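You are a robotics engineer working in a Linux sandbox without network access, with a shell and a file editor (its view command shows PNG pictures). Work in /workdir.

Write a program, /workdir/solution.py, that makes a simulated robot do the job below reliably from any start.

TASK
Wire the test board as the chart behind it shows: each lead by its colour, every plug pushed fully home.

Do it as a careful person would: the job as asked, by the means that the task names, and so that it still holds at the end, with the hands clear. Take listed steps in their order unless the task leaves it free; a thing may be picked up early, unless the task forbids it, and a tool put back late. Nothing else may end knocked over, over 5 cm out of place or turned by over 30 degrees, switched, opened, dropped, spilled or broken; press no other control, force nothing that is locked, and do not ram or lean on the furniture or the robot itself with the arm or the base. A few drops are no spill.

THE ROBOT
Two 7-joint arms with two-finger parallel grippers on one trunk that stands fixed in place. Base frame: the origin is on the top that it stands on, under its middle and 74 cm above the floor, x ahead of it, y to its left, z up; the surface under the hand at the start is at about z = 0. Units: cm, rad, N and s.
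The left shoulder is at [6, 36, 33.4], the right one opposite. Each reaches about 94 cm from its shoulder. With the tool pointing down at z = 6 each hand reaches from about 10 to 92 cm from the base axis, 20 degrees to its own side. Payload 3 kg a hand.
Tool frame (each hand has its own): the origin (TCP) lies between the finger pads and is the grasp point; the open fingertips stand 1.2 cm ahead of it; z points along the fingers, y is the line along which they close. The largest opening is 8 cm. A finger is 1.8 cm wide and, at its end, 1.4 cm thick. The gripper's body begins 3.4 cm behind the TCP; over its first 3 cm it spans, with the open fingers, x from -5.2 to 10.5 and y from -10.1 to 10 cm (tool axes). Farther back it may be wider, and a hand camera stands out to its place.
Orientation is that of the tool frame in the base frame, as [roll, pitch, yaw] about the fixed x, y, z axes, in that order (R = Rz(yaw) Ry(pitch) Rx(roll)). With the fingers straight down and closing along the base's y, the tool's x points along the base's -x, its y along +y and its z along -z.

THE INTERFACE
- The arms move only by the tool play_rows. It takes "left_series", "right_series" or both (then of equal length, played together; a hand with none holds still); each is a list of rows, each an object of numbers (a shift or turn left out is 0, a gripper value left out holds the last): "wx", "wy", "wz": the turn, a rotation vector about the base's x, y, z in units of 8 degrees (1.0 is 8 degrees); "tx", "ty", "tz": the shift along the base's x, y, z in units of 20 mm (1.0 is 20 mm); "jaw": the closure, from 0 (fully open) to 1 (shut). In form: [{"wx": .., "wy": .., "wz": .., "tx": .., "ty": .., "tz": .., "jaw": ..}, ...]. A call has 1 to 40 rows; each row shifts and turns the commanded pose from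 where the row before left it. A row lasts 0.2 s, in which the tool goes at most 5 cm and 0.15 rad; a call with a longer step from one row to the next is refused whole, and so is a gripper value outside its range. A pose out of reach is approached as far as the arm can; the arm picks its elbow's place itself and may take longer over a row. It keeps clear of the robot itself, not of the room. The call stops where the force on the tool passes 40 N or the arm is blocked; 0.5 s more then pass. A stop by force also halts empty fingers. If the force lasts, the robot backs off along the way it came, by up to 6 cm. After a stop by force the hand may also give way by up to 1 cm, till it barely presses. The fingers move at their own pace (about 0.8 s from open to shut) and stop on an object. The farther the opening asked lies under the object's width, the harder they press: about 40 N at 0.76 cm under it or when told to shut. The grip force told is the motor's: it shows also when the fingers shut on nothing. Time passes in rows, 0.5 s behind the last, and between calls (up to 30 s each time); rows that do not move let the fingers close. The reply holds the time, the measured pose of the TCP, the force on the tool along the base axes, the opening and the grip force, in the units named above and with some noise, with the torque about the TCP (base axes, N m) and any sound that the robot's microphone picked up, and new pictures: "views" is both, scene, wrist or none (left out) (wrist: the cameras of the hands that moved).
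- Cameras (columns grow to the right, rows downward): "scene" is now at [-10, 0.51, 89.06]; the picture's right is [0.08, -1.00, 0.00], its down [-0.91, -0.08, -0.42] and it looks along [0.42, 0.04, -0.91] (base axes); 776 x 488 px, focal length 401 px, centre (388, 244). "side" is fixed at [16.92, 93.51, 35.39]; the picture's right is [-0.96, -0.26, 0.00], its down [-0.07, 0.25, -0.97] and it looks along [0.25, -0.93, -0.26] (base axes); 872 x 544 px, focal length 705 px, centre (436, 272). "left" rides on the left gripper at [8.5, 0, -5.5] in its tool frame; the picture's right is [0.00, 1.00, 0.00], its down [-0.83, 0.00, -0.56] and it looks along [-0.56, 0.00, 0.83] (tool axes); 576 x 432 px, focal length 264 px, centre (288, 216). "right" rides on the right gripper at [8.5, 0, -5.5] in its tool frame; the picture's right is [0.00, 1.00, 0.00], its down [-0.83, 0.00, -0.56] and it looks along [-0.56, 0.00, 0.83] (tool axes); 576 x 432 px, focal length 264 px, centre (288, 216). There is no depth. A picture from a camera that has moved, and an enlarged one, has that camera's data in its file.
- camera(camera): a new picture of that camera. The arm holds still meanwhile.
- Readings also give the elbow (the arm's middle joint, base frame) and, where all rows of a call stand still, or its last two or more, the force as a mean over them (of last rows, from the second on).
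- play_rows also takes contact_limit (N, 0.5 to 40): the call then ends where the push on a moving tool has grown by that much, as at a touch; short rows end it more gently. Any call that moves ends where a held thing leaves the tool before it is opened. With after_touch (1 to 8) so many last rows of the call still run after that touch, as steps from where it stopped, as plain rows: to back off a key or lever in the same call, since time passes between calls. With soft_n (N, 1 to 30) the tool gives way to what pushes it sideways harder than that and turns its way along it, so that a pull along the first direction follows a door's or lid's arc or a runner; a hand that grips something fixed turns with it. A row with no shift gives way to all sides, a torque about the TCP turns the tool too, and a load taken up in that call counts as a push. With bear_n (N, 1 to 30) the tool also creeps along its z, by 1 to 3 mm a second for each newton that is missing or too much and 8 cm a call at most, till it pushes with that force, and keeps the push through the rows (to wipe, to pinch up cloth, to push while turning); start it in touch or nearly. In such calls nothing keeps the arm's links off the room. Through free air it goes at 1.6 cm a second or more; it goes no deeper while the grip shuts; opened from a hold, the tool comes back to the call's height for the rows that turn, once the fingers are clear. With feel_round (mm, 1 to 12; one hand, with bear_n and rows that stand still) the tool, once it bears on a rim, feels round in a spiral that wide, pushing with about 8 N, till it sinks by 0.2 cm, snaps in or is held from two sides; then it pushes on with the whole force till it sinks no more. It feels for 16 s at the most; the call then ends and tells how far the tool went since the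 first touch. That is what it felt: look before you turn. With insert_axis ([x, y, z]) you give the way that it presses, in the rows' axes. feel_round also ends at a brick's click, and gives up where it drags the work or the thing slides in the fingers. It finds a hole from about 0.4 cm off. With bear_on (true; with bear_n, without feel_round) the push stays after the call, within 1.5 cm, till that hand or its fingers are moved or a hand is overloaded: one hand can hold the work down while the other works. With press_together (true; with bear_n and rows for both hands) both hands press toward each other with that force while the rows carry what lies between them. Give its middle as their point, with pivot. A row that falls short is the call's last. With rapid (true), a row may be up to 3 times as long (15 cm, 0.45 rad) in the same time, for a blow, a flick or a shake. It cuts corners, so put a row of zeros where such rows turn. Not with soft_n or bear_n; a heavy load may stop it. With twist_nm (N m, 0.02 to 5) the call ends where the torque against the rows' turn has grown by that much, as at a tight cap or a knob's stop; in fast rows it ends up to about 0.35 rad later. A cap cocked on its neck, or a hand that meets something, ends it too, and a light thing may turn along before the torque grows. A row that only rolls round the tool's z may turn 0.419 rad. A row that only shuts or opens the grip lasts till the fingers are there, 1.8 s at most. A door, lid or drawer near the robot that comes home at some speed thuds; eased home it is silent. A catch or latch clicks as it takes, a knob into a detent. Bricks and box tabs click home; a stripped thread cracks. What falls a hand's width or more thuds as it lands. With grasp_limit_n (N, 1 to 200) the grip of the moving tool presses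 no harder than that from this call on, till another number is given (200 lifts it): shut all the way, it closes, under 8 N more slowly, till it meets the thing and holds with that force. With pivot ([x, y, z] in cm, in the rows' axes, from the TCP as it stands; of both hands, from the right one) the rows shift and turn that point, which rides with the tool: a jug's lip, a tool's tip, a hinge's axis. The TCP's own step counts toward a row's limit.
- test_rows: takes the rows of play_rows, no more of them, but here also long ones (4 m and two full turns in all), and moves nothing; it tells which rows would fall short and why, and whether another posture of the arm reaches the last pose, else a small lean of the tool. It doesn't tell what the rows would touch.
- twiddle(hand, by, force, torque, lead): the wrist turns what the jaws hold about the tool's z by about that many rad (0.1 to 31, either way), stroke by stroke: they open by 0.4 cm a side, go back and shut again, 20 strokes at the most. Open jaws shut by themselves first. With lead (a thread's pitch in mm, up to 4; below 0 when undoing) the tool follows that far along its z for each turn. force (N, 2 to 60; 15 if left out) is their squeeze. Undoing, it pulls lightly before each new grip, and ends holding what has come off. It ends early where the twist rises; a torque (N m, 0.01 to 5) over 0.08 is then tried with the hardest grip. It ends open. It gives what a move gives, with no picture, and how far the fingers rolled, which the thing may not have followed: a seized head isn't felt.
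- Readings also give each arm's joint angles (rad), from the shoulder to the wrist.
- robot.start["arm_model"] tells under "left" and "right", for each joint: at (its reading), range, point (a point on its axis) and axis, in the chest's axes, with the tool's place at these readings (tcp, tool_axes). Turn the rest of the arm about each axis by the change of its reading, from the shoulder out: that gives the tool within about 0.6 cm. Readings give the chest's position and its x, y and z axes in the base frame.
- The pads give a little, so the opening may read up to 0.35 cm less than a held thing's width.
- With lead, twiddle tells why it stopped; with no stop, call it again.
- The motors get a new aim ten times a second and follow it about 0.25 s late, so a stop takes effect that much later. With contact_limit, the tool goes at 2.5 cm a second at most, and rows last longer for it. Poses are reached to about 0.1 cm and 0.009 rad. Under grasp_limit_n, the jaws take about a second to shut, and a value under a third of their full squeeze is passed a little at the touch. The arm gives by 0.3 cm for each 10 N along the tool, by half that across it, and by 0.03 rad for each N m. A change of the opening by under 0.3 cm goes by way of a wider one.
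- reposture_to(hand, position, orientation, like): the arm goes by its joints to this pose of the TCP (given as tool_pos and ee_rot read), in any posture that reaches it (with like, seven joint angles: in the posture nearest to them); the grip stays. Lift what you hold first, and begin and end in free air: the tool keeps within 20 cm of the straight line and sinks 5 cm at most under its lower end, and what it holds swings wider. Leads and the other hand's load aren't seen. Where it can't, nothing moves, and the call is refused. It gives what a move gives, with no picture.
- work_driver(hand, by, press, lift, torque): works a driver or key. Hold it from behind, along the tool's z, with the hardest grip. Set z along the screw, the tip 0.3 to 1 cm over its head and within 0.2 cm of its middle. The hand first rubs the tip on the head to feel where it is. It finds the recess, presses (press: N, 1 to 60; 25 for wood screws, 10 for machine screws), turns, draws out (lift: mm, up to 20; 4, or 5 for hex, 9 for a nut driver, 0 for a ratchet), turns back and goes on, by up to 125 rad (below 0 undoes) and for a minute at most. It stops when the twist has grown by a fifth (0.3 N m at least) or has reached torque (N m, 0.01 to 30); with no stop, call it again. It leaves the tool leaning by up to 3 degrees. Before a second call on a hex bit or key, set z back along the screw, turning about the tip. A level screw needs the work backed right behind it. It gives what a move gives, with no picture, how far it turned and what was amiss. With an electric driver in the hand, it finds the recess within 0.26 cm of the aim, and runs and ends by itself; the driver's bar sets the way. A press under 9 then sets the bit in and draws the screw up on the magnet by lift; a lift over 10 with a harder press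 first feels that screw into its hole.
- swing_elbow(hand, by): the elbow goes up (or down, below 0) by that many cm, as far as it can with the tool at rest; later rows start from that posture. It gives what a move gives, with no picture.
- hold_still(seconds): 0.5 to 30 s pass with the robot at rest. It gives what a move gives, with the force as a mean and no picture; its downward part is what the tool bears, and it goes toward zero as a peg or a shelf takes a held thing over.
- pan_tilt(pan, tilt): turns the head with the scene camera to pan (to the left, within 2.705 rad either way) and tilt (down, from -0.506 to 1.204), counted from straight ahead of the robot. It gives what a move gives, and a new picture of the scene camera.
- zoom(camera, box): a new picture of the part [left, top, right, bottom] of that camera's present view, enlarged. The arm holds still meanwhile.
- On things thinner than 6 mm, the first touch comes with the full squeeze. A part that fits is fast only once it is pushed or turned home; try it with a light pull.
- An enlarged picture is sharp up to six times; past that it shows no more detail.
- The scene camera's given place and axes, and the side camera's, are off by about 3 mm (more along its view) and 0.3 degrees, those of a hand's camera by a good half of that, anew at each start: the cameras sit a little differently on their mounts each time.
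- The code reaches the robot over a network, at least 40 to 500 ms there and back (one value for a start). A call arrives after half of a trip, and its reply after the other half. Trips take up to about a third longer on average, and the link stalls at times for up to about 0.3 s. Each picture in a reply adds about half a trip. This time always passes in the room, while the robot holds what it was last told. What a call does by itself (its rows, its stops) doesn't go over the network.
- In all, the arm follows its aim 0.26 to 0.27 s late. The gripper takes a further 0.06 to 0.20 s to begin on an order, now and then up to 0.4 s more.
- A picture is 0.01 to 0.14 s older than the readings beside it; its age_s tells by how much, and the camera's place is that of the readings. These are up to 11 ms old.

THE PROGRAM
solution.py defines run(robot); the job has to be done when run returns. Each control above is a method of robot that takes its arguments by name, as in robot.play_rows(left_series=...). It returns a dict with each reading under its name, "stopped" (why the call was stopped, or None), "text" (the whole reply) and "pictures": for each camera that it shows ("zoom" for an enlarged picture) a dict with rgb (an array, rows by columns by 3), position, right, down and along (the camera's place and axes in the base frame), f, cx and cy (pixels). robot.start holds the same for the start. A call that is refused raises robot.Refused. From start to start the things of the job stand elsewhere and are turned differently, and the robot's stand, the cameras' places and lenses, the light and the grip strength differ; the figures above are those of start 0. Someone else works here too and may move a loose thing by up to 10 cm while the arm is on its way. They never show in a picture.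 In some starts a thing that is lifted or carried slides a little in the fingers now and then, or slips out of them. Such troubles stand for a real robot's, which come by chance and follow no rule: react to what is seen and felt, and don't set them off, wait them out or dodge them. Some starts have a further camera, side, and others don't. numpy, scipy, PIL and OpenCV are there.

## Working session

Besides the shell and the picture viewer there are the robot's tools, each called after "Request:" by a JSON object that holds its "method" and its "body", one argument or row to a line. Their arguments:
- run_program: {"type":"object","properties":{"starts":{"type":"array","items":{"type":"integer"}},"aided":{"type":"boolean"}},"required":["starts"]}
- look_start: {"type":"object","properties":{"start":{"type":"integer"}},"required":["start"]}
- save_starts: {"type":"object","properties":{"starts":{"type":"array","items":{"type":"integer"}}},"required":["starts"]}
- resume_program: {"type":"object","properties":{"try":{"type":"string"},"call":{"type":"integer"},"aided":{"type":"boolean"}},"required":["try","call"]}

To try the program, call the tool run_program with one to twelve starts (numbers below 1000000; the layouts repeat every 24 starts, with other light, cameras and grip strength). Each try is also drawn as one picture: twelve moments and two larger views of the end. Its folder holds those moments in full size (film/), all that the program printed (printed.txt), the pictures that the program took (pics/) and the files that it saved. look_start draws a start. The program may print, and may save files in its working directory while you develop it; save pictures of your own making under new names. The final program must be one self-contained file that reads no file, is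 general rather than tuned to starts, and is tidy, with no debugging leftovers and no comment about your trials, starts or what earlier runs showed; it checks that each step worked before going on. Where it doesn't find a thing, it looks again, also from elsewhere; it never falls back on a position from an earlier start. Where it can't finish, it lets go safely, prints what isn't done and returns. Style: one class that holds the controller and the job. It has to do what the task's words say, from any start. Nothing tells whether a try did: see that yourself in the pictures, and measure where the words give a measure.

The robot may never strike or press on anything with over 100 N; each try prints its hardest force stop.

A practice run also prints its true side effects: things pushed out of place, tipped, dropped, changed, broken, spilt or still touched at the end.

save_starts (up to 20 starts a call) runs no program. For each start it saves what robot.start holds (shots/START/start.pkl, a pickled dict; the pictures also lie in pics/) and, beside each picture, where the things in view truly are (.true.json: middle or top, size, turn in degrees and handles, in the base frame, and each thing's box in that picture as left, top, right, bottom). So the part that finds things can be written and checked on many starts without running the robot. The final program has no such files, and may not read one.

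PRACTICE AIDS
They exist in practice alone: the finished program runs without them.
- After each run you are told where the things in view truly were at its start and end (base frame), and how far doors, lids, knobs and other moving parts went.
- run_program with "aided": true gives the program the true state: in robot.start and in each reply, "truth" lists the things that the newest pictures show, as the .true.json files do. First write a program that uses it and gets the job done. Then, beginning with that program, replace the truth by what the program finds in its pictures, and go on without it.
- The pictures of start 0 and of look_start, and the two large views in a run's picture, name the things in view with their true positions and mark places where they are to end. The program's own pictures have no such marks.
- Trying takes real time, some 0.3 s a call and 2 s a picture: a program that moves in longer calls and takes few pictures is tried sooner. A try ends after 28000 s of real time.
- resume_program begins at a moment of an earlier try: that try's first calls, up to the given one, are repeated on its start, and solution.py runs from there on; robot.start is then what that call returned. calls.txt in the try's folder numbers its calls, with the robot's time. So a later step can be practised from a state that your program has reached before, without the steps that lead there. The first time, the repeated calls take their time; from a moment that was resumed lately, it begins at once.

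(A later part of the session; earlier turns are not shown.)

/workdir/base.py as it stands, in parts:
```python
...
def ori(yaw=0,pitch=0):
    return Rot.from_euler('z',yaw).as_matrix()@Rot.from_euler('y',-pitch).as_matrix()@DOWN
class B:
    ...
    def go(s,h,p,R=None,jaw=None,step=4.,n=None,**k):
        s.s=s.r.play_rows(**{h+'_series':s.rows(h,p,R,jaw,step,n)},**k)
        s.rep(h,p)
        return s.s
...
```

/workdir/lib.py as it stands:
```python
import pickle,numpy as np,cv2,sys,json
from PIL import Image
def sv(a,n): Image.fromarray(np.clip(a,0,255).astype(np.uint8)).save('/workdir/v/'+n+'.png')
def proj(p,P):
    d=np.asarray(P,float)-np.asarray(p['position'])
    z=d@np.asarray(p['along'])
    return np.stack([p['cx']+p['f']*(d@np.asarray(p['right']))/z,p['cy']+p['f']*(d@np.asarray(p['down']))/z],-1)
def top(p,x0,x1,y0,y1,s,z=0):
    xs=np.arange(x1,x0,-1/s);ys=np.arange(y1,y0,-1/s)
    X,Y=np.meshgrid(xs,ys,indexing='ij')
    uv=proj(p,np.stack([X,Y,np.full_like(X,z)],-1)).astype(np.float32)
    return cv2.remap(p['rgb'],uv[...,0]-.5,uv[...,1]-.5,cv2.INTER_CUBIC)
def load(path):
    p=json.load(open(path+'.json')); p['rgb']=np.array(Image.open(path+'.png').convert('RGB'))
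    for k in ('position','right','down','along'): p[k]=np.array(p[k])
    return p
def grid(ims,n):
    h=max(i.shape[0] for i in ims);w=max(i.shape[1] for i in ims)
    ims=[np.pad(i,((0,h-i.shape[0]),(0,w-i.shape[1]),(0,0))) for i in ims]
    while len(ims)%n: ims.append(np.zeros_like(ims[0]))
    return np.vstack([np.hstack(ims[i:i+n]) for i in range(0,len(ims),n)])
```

View /workdir/v/a.png

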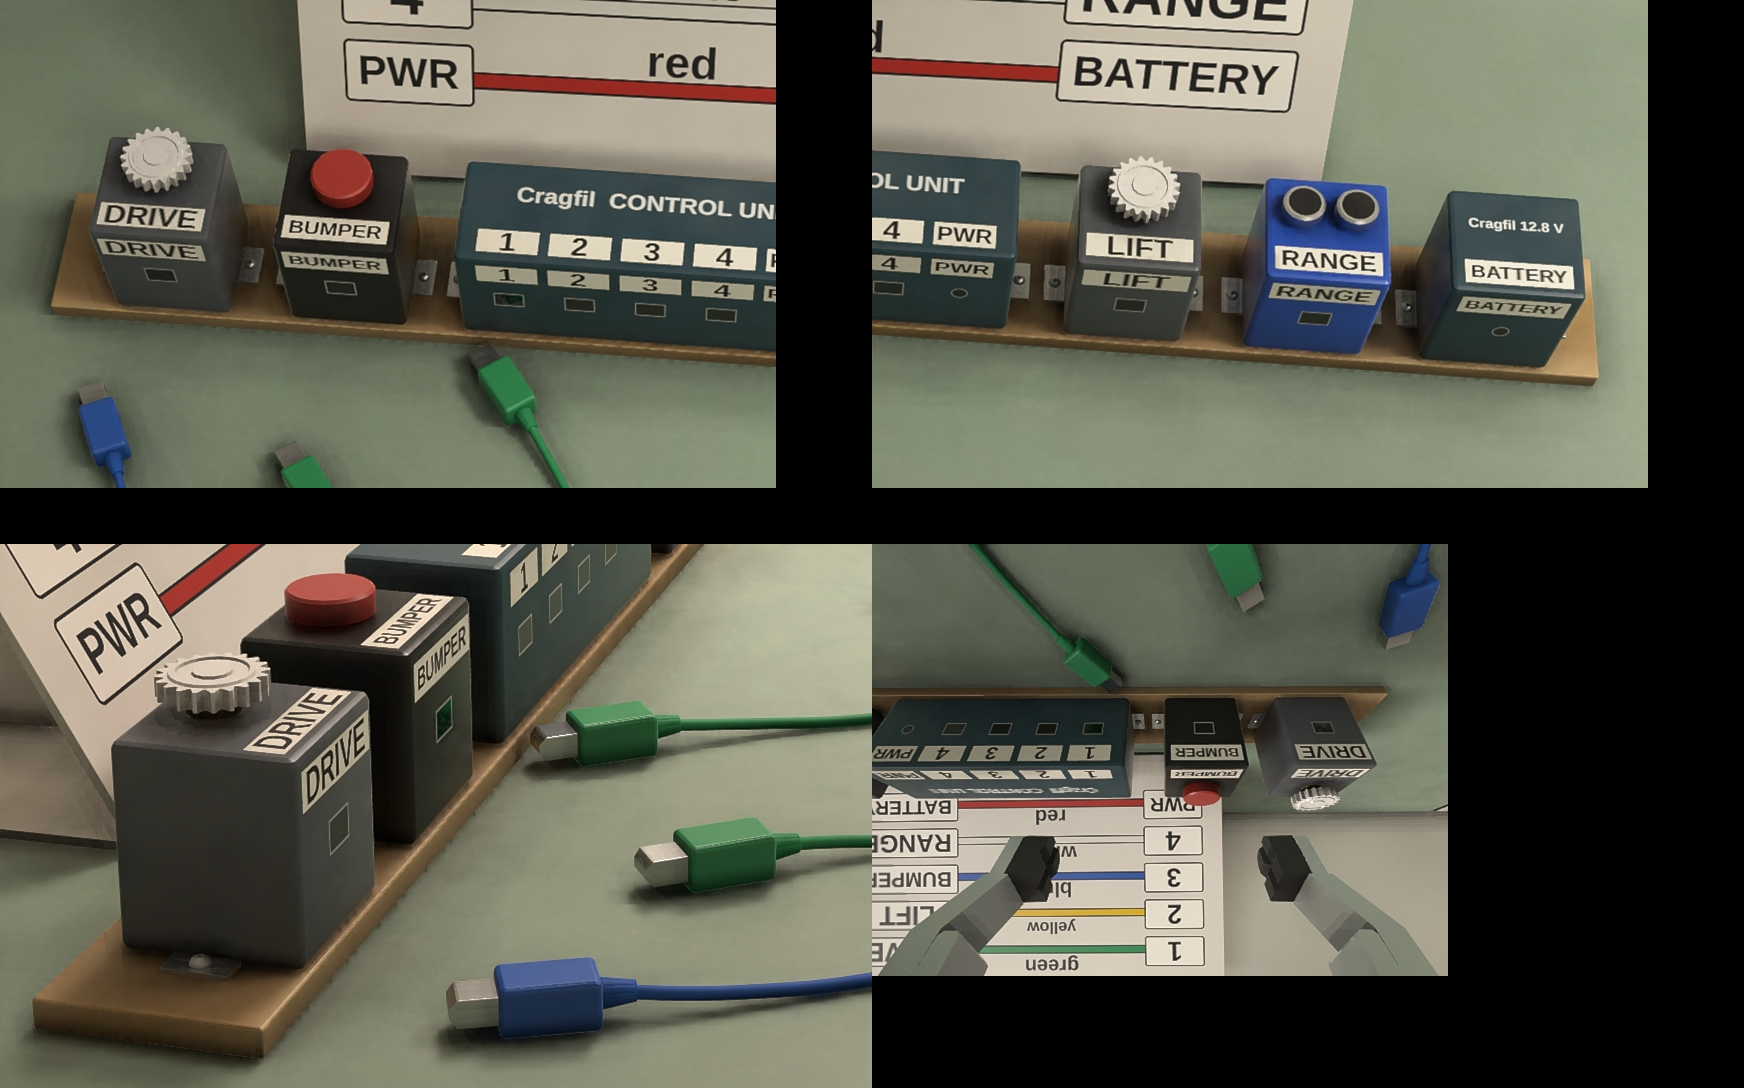

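View /workdir/v/b.png

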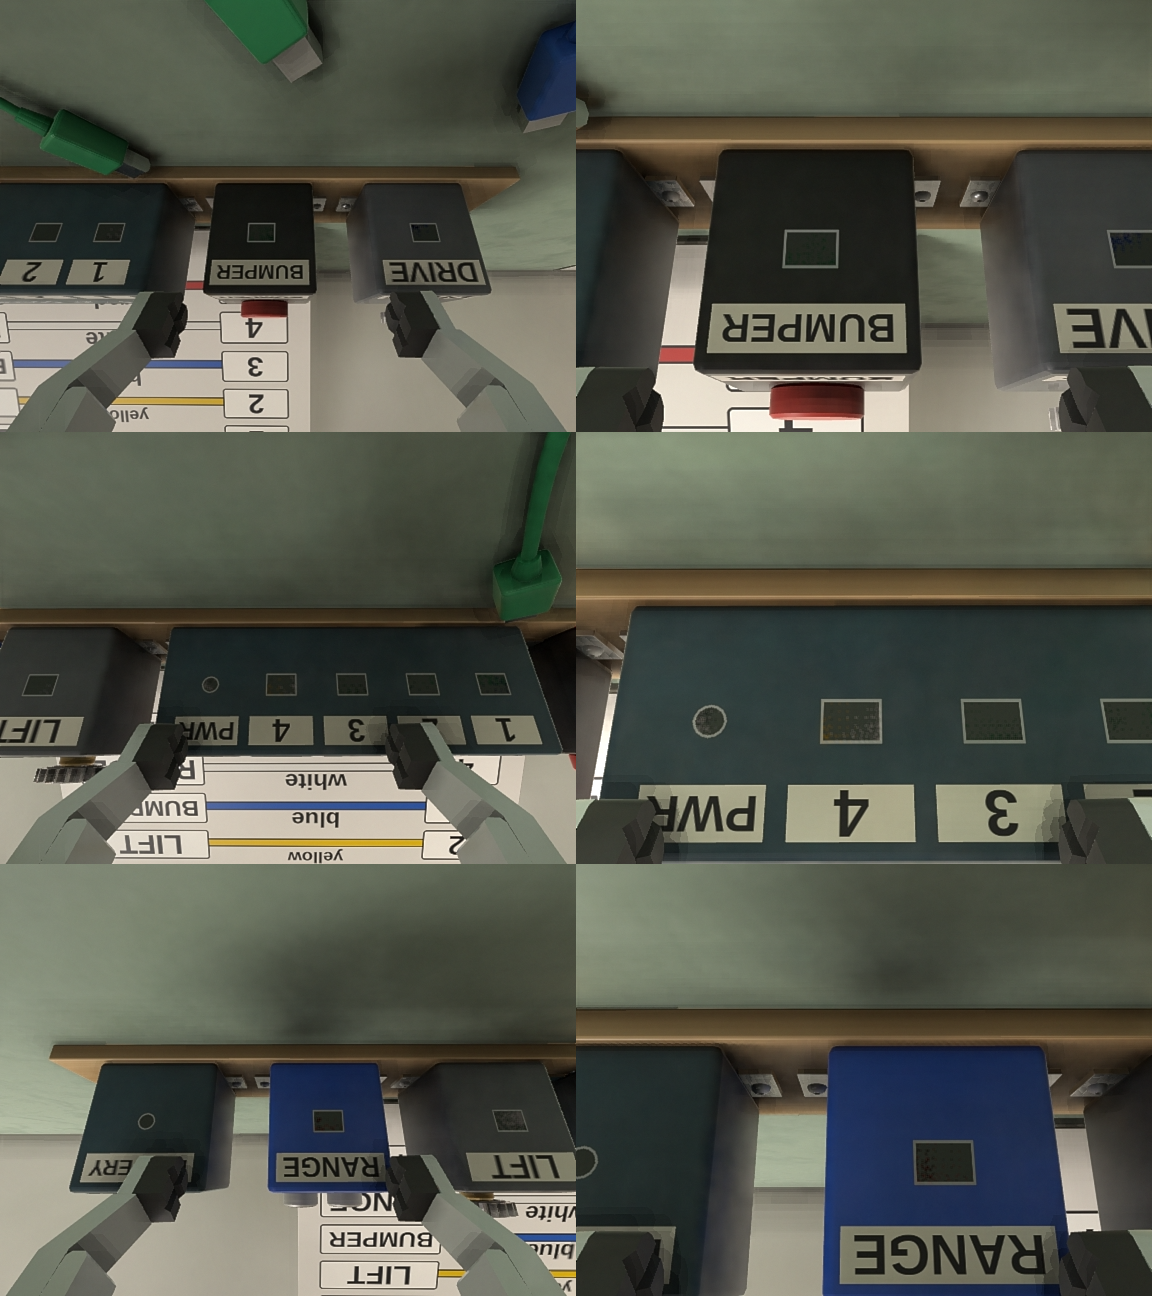

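View /workdir/v/c.png

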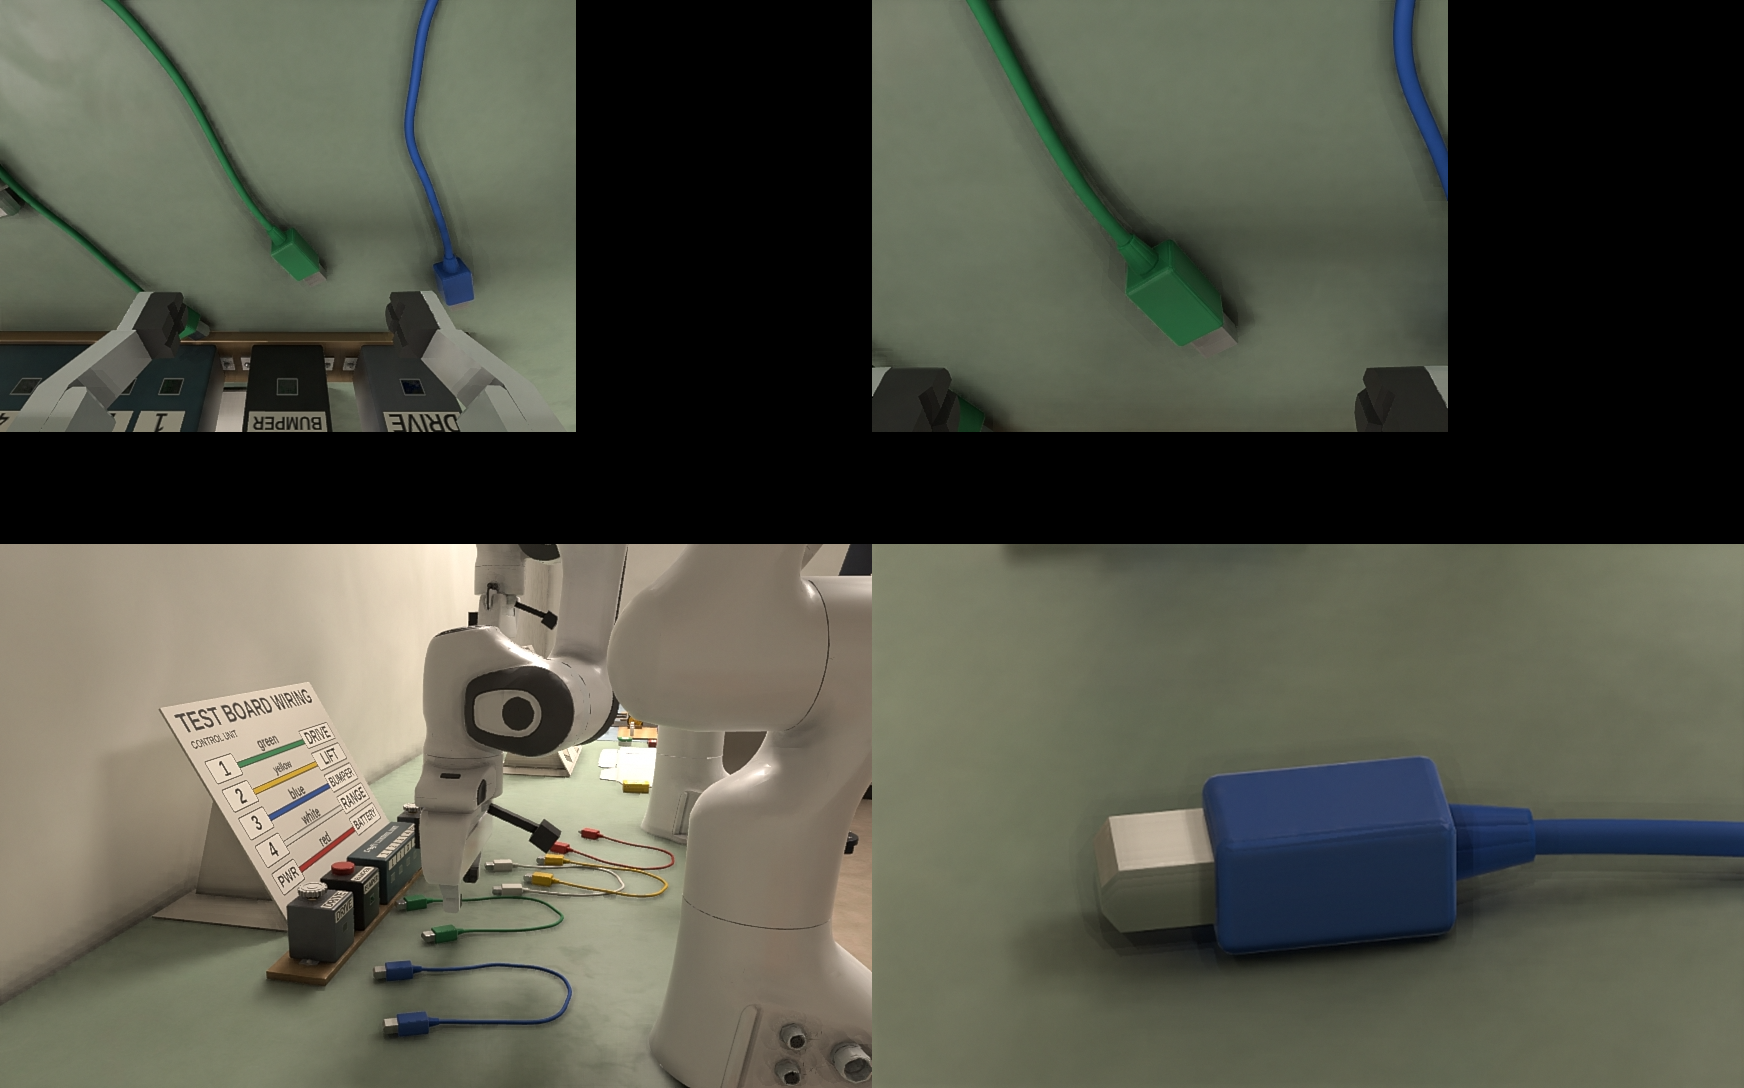

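```bash
cd /workdir; cat >> lib.py <<'E'
def ray(p,uv):
    uv=np.asarray(uv,float)
    d=p['along']+(uv[...,:1]-p['cx'])/p['f']*p['right']+(uv[...,1:]-p['cy'])/p['f']*p['down']
    return d/np.linalg.norm(d,axis=-1,keepdims=True)
def tri(obs):
    A=np.zeros((3,3));b=np.zeros(3)
    for p,uv in obs:
        d=ray(p,uv);M=np.eye(3)-np.outer(d,d);A+=M;b+=M@p['position']
    X=np.linalg.solve(A,b)
    return X.round(2),[(proj(p,X)-uv).round(1) for p,uv in obs]
def hit(p,uv,ax,val):
    d=ray(p,uv);t=(val-p['position'][ax])/d[...,ax]
    return p['position']+t[...,None]*d
def front(p,x,y0,y1,z0,z1,s):
    ys=np.arange(y1,y0,-1/s);zs=np.arange(z1,z0,-1/s)
    Z,Y=np.meshgrid(zs,ys,indexing='ij')
    uv=proj(p,np.stack([np.full_like(Y,x),Y,Z],-1)).astype(np.float32)
    return cv2.remap(p['rgb'],uv[...,0]-.5,uv[...,1]-.5,cv2.INTER_CUBIC)
E
python3 -c "
from lib import *
L=lambda n:load('runs/003_start0/pics/'+n)
a,b,c,d,e=L('008_left'),L('010_left'),L('013_left'),L('018_left'),L('021_left')
z1,z2=L('001_zoom'),L('002_zoom')
print('bumper',tri([(a,(332,184)),(b,(261,232.5)),(e,(287.5,386.5))]))
print('drive',tri([(a,(452,184)),(b,(426,233)),(e,(412,386.5))]))
print('1',tri([(a,(221.5,185)),(b,(109,232.5)),(c,(493,252)),(e,(172,386.5))]))
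print('2',tri([(a,(175,185)),(b,(45,232.5)),(c,(423,252))]))
print('3',tri([(a,(129,185)),(c,(352,252))]))
print('4',tri([(a,(83,185)),(c,(281,252))]))
print('pwr',tri([(a,(36,185)),(c,(210,252))]))
print('lift',tri([(d,(510,257)),(c,(40,253))]))
"

```

```text
bumper (array([45.08, 19.46,  4.03]), [array([ 0. , -0.2]), array([ 0.4, -0.4]), array([-0.3,  0.6])])
drive (array([45.08, 28.01,  4.03]), [array([-0.3, -0.6]), array([-0.9, -0.5]), array([1.2, 1.2])])
1 (array([45.06, 11.59,  4.07]), [array([ 0. , -0.5]), array([ 1.1, -0. ]), array([ 0.1, -0.1]), array([-0.9,  0.7])])
2 (array([45.01,  8.28,  4.1 ]), [array([-0.3, -0.4]), array([0.6, 0.1]), array([-0. ,  0.4])])
3 (array([45.08,  4.99,  4.07]), [array([ 0. , -0.1]), array([-0.1,  0.1])])
4 (array([45.11,  1.67,  4.05]), [array([-0.1,  0.1]), array([ 0.1, -0.2])])
pwr (array([45.07, -1.65,  4.05]), [array([-0.1,  0.1]), array([ 0.1, -0.1])])
lift (array([45.04, -9.54,  4.11]), [array([-0. ,  0.1]), array([ 0. , -0.1])])
```

```bash
cd /workdir; python3 -c "
from lib import *
L=lambda n:load('runs/003_start0/pics/'+n)
a,b,c,d,e=L('008_left'),L('011_zoom'),L('014_zoom'),L('019_zoom'),L('018_left')
z1,z2=L('001_zoom'),L('002_zoom')
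ims=[front(p,45.07,-32,34,0,9,26) for p in (L('010_left'),L('013_left'),e,z1,z2)]
for im in ims:
    for y in range(-32,35,2): cv2.line(im,(int((34-y)*26),0),(int((34-y)*26),8),(255,255,0));cv2.putText(im,str(y),(int((34-y)*26),20),0,.4,(255,255,0))
    for z in range(9): cv2.line(im,(0,(9-z)*26),(8,(9-z)*26),(255,255,0));cv2.putText(im,str(z),(10,(9-z)*26),0,.4,(255,255,0))
sv(np.vstack(ims),'a')
print(hit(c,[(245,267),(305,311),(385,267),(450,310),(116,289),(151,289),(133,272),(133,306)],0,45.07).round(2))
print(hit(b,[(207,230),(263,268)],0,45.07).round(2))
s=L('003_zoom')
print('gear',tri([(z1,(156,155)),(s,(212,123))]),'button',tri([(z1,(343,174)),(s,(331,42))]))
"

```

```text
[[45.07  0.96  3.56]
 [45.07  2.37  4.6 ]
 [45.07  4.28  3.56]
 [45.07  5.71  4.58]
 [45.07 -2.04  4.09]
 [45.07 -1.23  4.09]
 [45.07 -1.69  3.68]
 [45.07 -1.6   4.49]]
[[45.07 18.71  3.53]
 [45.07 20.22  4.57]]
gear (array([48.38, 27.94,  8.33]), [array([-0.6, -6.4]), array([8.1, 6.1])]) button (array([48.37, 19.42,  7.89]), [array([-0.4, -6.4]), array([7.3, 5.4])])
```

View /workdir/v/a.png

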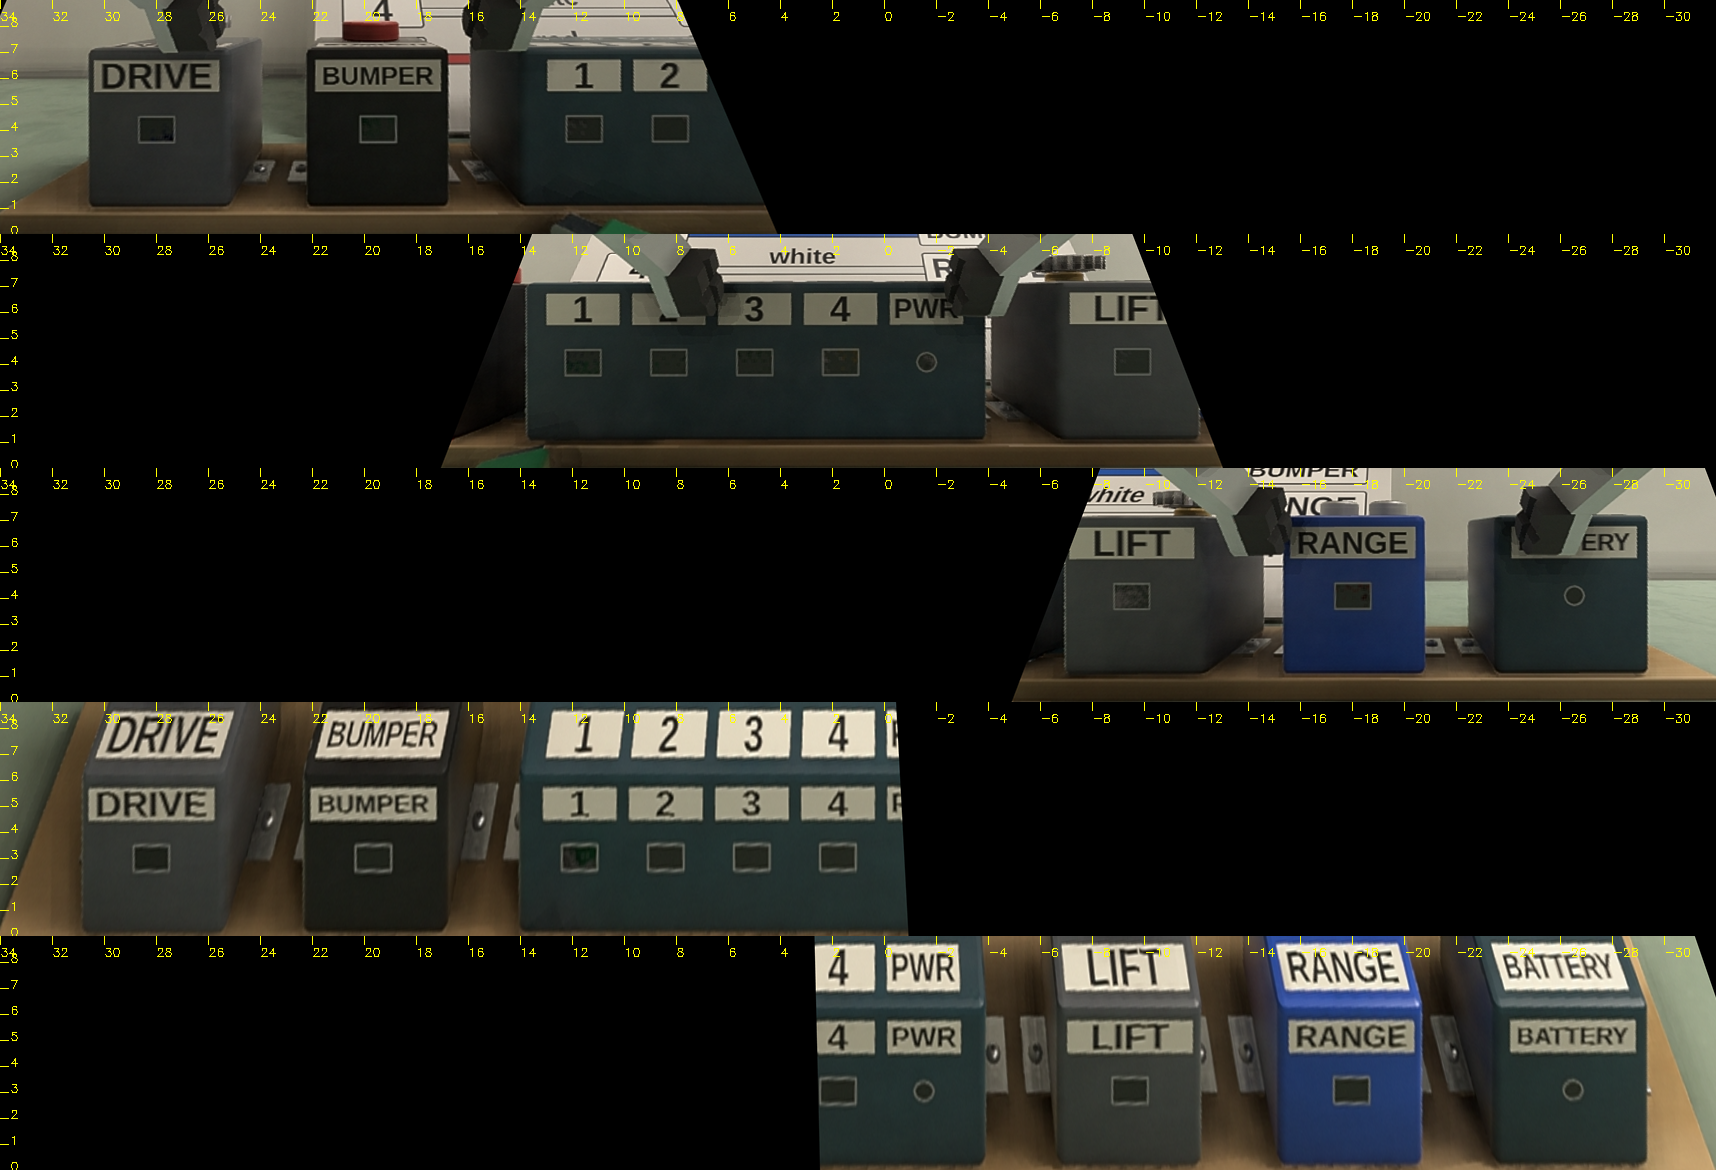

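```bash
cd /workdir; cat base.py - > solution.py <<'E'
def run(robot):
    b=B(robot)
    b.go('right',[40,-30,30]);b.go('right',[28,-20,12],ori(np.radians(-25)))
    def zoomat(h,P,half=48):
        p=robot.camera(camera=h)['pictures'][h]
        d=np.array(P)-p['position'];z=d@p['along'];u=288+p['f']*(d@p['right'])/z;v=216+p['f']*(d@p['down'])/z
        robot.zoom(camera=h,box=[int(u-half*4/3),int(v-half),int(u+half*4/3),int(v+half)])
    b.go('right',[31,-17.2,6],ori(np.radians(-25)))
    zoomat('right',[26,-17.2,.8])
    b.go('right',[28,-12,4],ori(np.radians(60)))
    zoomat('right',[26,-17.2,.8],60)
    b.go('right',[35,-10.4,6],ori(np.radians(-5)))
    zoomat('right',[26.4,-10.4,.8],60)
    b.go('right',[26.4,-8,4],ori(np.radians(85)))
    zoomat('right',[26.4,-10.4,.8],60)
    b.go('right',[35,-30,25],ori(0))
    b.go('left',[40,24,32])
    R=ori(np.radians(36),np.radians(12))
    b.go('left',[36,20.1,10],R,jaw=.5)
    b.go('left',[36,20.1,4],R,jaw=.5)
    robot.camera(camera='left')
    b.go('left',[36,20.1,1.55],R,jaw=.5,step=1)
    robot.camera(camera='left')
    robot.zoom(camera='side',box=[360,310,560,435])
    b.go('left',[36,20.1,1.55],R,jaw=1,n=5)
    robot.camera(camera='left')
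    b.go('left',[36,20.1,6],R)
    b.go('left',[40,28,4.85],ori(0,np.radians(12)),step=2)
    b.go('left',[40,28,4.85],ori(0,np.radians(12)),step=2)
    zoomat('left',[40,28,4],72)
    robot.zoom(camera='side',box=[300,290,500,415])
    robot.camera(camera='side')
    robot.camera(camera='scene')
E
```

```text
(no output)
```

Request:
{"method": "run_program", "body": {
  "starts": [0],
  "aided": true
}}

```text
start 0: the program crashed; ended at 13 s after 11 calls; force stops 0; side effects: none; picture: runs/004_start0/film.png
truly, at the start (base frame, cm): green lead middle [29.9, 10.4, 0.3]; green plug middle [36.0, 20.1, 0.8], turned -54.0 degrees; green plug middle [42.1, 11.6, 0.8], turned -54.0 degrees; yellow lead middle [16.2, -4.6, 0.5]; yellow plug middle [27.2, -1.6, 0.8], turned -100.0 degrees; yellow plug middle [26.4, -10.4, 0.8], turned -95.0 degrees; blue lead middle [26.5, 30.4, 0.3]; blue plug middle [34.0, 39.6, 0.8], turned -65.0 degrees; blue plug middle [38.3, 30.2, 0.8], turned -65.0 degrees; white lead middle [22.0, -4.0, 0.3]; white plug middle [30.7, 4.0, 0.8], turned -76.0 degrees; white plug middle [33.7, -6.0, 0.8], turned -72.0 degrees; red lead middle [14.3, -17.6, 0.3]; red plug middle [26.0, -17.2, 0.8], turned -115.0 degrees; red plug middle [21.7, -26.7, 0.8], turned -115.0 degrees; wiring chart middle [64.0, 2.1, 13.3], turned -89.0 degrees
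truly, at the end (base frame, cm): green lead middle [29.9, 10.4, 0.3]; green plug middle [36.0, 20.1, 0.8], turned -54.0 degrees; green plug middle [42.1, 11.6, 0.8], turned -54.0 degrees; yellow lead middle [16.2, -4.6, 0.5]; yellow plug middle [27.2, -1.6, 0.8], turned -100.0 degrees; yellow plug middle [26.4, -10.4, 0.8], turned -95.0 degrees; blue lead middle [26.5, 30.4, 0.3]; blue plug middle [34.0, 39.6, 0.8], turned -65.0 degrees; blue plug middle [38.3, 30.2, 0.8], turned -65.0 degrees; white lead middle [22.0, -4.0, 0.3]; white plug middle [30.7, 4.0, 0.8], turned -76.0 degrees; white plug middle [33.7, -6.0, 0.8], turned -72.0 degrees; red lead middle [14.3, -17.6, 0.3]; red plug middle [26.0, -17.2, 0.8], turned -115.0 degrees; red plug middle [21.7, -26.7, 0.8], turned -115.0 degrees; wiring chart middle [64.0, 2.1, 13.3], turned -89.0 degrees
2.1 right aim [ 40 -30  30] at [40.02, -29.83, 30.04] [3.14, 0.003, -3.142] F [-0.5, -0.2, 0.3] w 8.01 0.1 None q [0.115, -0.607, 0.065, 2.735, 0.044, 1.009, 0.143]
4.6 right aim [ 28 -20  12] at [28.0, -20.22, 11.7] [-3.136, 0.003, 2.7] F [-1.3, -0.2, 0.3] w 8.01 0.0 None q [-0.286, -0.656, 1.293, 3.03, 1.154, 0.691, 0.33]
5.7 right aim [ 31.  -17.2   6. ] at [31.16, -17.01, 5.99] [3.14, -0.011, 2.714] F [0.4, -0.4, 1.1] w 8.01 0.0 None q [-0.932, -0.497, 1.913, 2.833, 1.326, 0.492, 0.157]
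9.3 right aim [ 28 -12   4] at [28.09, -12.21, 4.18] [-3.141, 0.002, -2.095] F [0.7, 0.0, 0.0] w 8.01 0.1 None q [-1.047, -0.433, 2.189, 2.786, 1.319, 0.361, -1.162]
12.3 right aim [ 35.  -10.4   6. ] at [34.8, -10.34, 6.03] [3.142, 0.005, 3.047] F [-1.1, -0.4, 0.2] w 8.01 0.2 None q [-1.033, -0.62, 2.004, 2.637, 1.241, 0.585, -0.033]
Traceback (most recent call last):
  File "solution.py", line 37, in run
    zoomat('right',[26.4,-10.4,.8],60)
    ~~~~~~^^^^^^^^^^^^^^^^^^^^^^^^^^^^
  File "solution.py", line 31, in zoomat
    robot.zoom(camera=h,box=[int(u-half*4/3),int(v-half),int(u+half*4/3),int(v+half)])
    ~~~~~~~~~~^^^^^^^^^^^^^^^^^^^^^^^^^^^^^^^^^^^^^^^^^^^^^^^^^^^^^^^^^^^^^^^^^^^^^^^^
Refused: -20 is not a number from 0 to 432
```

```bash
cd /workdir; python3 - <<'E'
s=open('solution.py').read()
s=s.replace("        robot.zoom(camera=h,box=[int(u","        u=np.clip(u,half*4/3+1,575-half*4/3);v=np.clip(v,half+1,431-half)\n        robot.zoom(camera=h,box=[int(u")
s=s.replace("[35,-10.4,6]","[32,-10.4,6]")
open('solution.py','w').write(s)
E
cat >> lib.py <<'E'
import glob
def last(): return sorted(glob.glob('/workdir/runs/*'))[-1]
def pics(run=None,pat='*'):
    run=run or last()
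    return [f[:-4] for f in sorted(glob.glob(run+'/pics/'+pat+'.png')) if '/000_' not in f]
def sheet(fs,n=3,name='a',w=576):
    ims=[]
    for f in fs:
        im=np.array(Image.open(f+'.png').convert('RGB'))
        im=cv2.resize(im,(w,int(im.shape[0]*w/im.shape[1])),interpolation=cv2.INTER_AREA)
        cv2.putText(im,f.split('/')[-1],(5,18),0,.6,(255,0,255),2);ims.append(im)
    sv(grid(ims,n),name)
E
```

```text
(no output)
```

Request:
{"method": "run_program", "body": {
  "starts": [0],
  "aided": true
}}

```text
start 0: the program ran to its end; ended at 36 s after 32 calls; force stops 0; side effects: test green lead a is still touched; picture: runs/005_start0/film.png
truly, at the start (base frame, cm): green lead middle [29.9, 10.4, 0.3]; green plug middle [36.0, 20.1, 0.8], turned -54.0 degrees; green plug middle [42.1, 11.6, 0.8], turned -54.0 degrees; yellow lead middle [16.2, -4.6, 0.5]; yellow plug middle [27.2, -1.6, 0.8], turned -100.0 degrees; yellow plug middle [26.4, -10.4, 0.8], turned -95.0 degrees; blue lead middle [26.5, 30.4, 0.3]; blue plug middle [34.0, 39.6, 0.8], turned -65.0 degrees; blue plug middle [38.3, 30.2, 0.8], turned -65.0 degrees; white lead middle [22.0, -4.0, 0.3]; white plug middle [30.7, 4.0, 0.8], turned -76.0 degrees; white plug middle [33.7, -6.0, 0.8], turned -72.0 degrees; red lead middle [14.3, -17.6, 0.3]; red plug middle [26.0, -17.2, 0.8], turned -115.0 degrees; red plug middle [21.7, -26.7, 0.8], turned -115.0 degrees; wiring chart middle [64.0, 2.1, 13.3], turned -89.0 degrees
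truly, at the end (base frame, cm): green lead middle [30.9, 20.7, 1.1]; green plug middle [40.0, 28.0, 4.0], turned -90.0 degrees; green plug middle [42.2, 11.9, 0.8], turned -97.0 degrees; yellow lead middle [16.2, -4.6, 0.5]; yellow plug middle [27.2, -1.6, 0.8], turned -100.0 degrees; yellow plug middle [26.4, -10.4, 0.8], turned -95.0 degrees; blue lead middle [26.5, 30.4, 0.3]; blue plug middle [34.0, 39.6, 0.8], turned -65.0 degrees; blue plug middle [38.3, 30.2, 0.8], turned -65.0 degrees; white lead middle [22.0, -4.0, 0.3]; white plug middle [30.7, 4.0, 0.8], turned -76.0 degrees; white plug middle [33.7, -6.0, 0.8], turned -72.0 degrees; red lead middle [14.3, -17.6, 0.3]; red plug middle [26.0, -17.2, 0.8], turned -115.0 degrees; red plug middle [21.7, -26.7, 0.8], turned -115.0 degrees; wiring chart middle [64.0, 2.1, 13.3], turned -89.0 degrees
[ 40 -30  30] at [40.02, -29.89, 30.14] [3.14, 0.003, -3.142] F [-0.6, -0.2, 0.2] w 8.01 0.1 None q [0.113, -0.609, 0.063, 2.735, 0.044, 1.012, 0.143]
4.6 right aim [ 28 -20  12] at [27.98, -20.22, 11.61] [3.14, -0.002, 2.702] F [1.1, -0.2, -0.6] w 8.01 0.0 None q [-0.288, -0.644, 1.292, 3.032, 1.161, 0.682, 0.318]
5.7 right aim [ 31.  -17.2   6. ] at [31.16, -16.98, 6.08] [-3.134, 0.0, 2.705] F [0.3, -0.4, 1.1] w 8.01 0.0 None q [-0.93, -0.487, 1.915, 2.834, 1.297, 0.473, 0.194]
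9.3 right aim [ 28 -12   4] at [28.09, -12.14, 4.24] [3.138, 0.004, -2.091] F [-0.3, 0.0, -0.9] w 8.01 0.0 None q [-1.087, -0.407, 2.22, 2.789, 1.297, 0.337, -1.159]
12.2 right aim [ 32.  -10.4   6. ] at [31.79, -10.35, 6.07] [3.141, -0.004, 3.049] F [-0.1, -0.5, -0.3] w 8.01 0.1 None q [-0.953, -0.545, 1.998, 2.704, 1.229, 0.529, 0.019]
16.0 right aim [26.4 -8.   4. ] at [26.6, -8.04, 3.93] [3.14, -0.004, -1.649] F [0.9, 0.9, -0.3] w 8.01 0.1 None q [-1.094, -0.417, 2.304, 2.733, 1.196, 0.33, -1.415]
19.6 right aim [ 35 -30  25] at [34.9, -30.13, 25.11] [3.14, 0.007, 3.14] F [0.2, -0.5, 0.7] w 8.01 0.1 None q [-0.541, -0.974, 0.805, 2.904, 0.717, 1.14, -0.356]
21.4 left aim [40 24 32] at [40.22, 24.13, 32.13] [3.141, 0.002, -3.142] F [-0.5, -0.7, -0.3] w 8.0 0.1 None q [0.202, -0.574, 0.126, 2.653, 0.077, 1.059, 0.269]
23.6 left aim [36.  20.1 10. ] at [35.86, 20.05, 10.01] [-3.14, 0.206, -2.51] F [0.2, -0.4, 0.3] w 3.99 0.0 None q [-0.483, -0.089, 0.953, 2.932, -0.588, 0.201, 1.676]
26.7 left aim [36.  20.1  4. ] at [36.25, 20.09, 3.96] [3.138, 0.215, -2.517] F [-0.2, -0.4, 0.0] w 3.99 0.0 None q [-1.175, -0.677, 2.154, 2.737, 1.499, 0.339, 0.213]
28.2 left aim [36.   20.1   1.55] at [35.85, 20.04, 1.54] [-3.138, 0.208, -2.513] F [0.4, -0.1, 0.0] w 3.99 0.0 None q [-1.243, -0.749, 2.253, 2.691, 1.663, 0.353, 0.103]
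30.8 left aim [36.   20.1   1.55] at [35.88, 20.19, 1.54] [-3.138, 0.208, -2.513] F [-2.1, 0.4, 3.2] w 1.6 39.9 None q [-1.244, -0.749, 2.251, 2.691, 1.665, 0.356, 0.098]
32.1 left aim [36.  20.1  6. ] at [36.08, 19.96, 5.65] [3.136, 0.21, -2.513] F [0.0, -0.9, -0.3] w 1.6 40.3 None q [-1.105, -0.614, 2.066, 2.779, 1.37, 0.332, 0.307]
33.7 left aim [40.   28.    4.85] at [40.14, 28.12, 5.09] [-3.14, 0.208, -3.136] F [0.1, -0.4, -0.1] w 1.6 39.9 None q [-1.412, -0.646, 2.053, 2.74, 1.799, 0.428, -0.998]
34.6 left aim [40.   28.    4.85] at [39.88, 28.04, 4.8] [3.141, 0.208, 3.138] F [-0.3, -1.2, 0.9] w 1.6 40.0 None q [-1.41, -0.654, 2.063, 2.742, 1.82, 0.433, -1.016]
```

```bash
cd /workdir; python3 -c "
from lib import *
f=pics();print(f)
sheet([f[i] for i in (1,3,5,7,8,9,10,11,12,13,14,15)])"
```

```text
['/workdir/runs/005_start0/pics/005_right', '/workdir/runs/005_start0/pics/006_zoom', '/workdir/runs/005_start0/pics/008_right', '/workdir/runs/005_start0/pics/009_zoom', '/workdir/runs/005_start0/pics/012_right', '/workdir/runs/005_start0/pics/013_zoom', '/workdir/runs/005_start0/pics/015_right', '/workdir/runs/005_start0/pics/016_zoom', '/workdir/runs/005_start0/pics/023_left', '/workdir/runs/005_start0/pics/025_left', '/workdir/runs/005_start0/pics/026_zoom', '/workdir/runs/005_start0/pics/028_left', '/workdir/runs/005_start0/pics/033_left', '/workdir/runs/005_start0/pics/034_zoom', '/workdir/runs/005_start0/pics/035_zoom', '/workdir/runs/005_start0/pics/036_side', '/workdir/runs/005_start0/pics/037_scene']
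```

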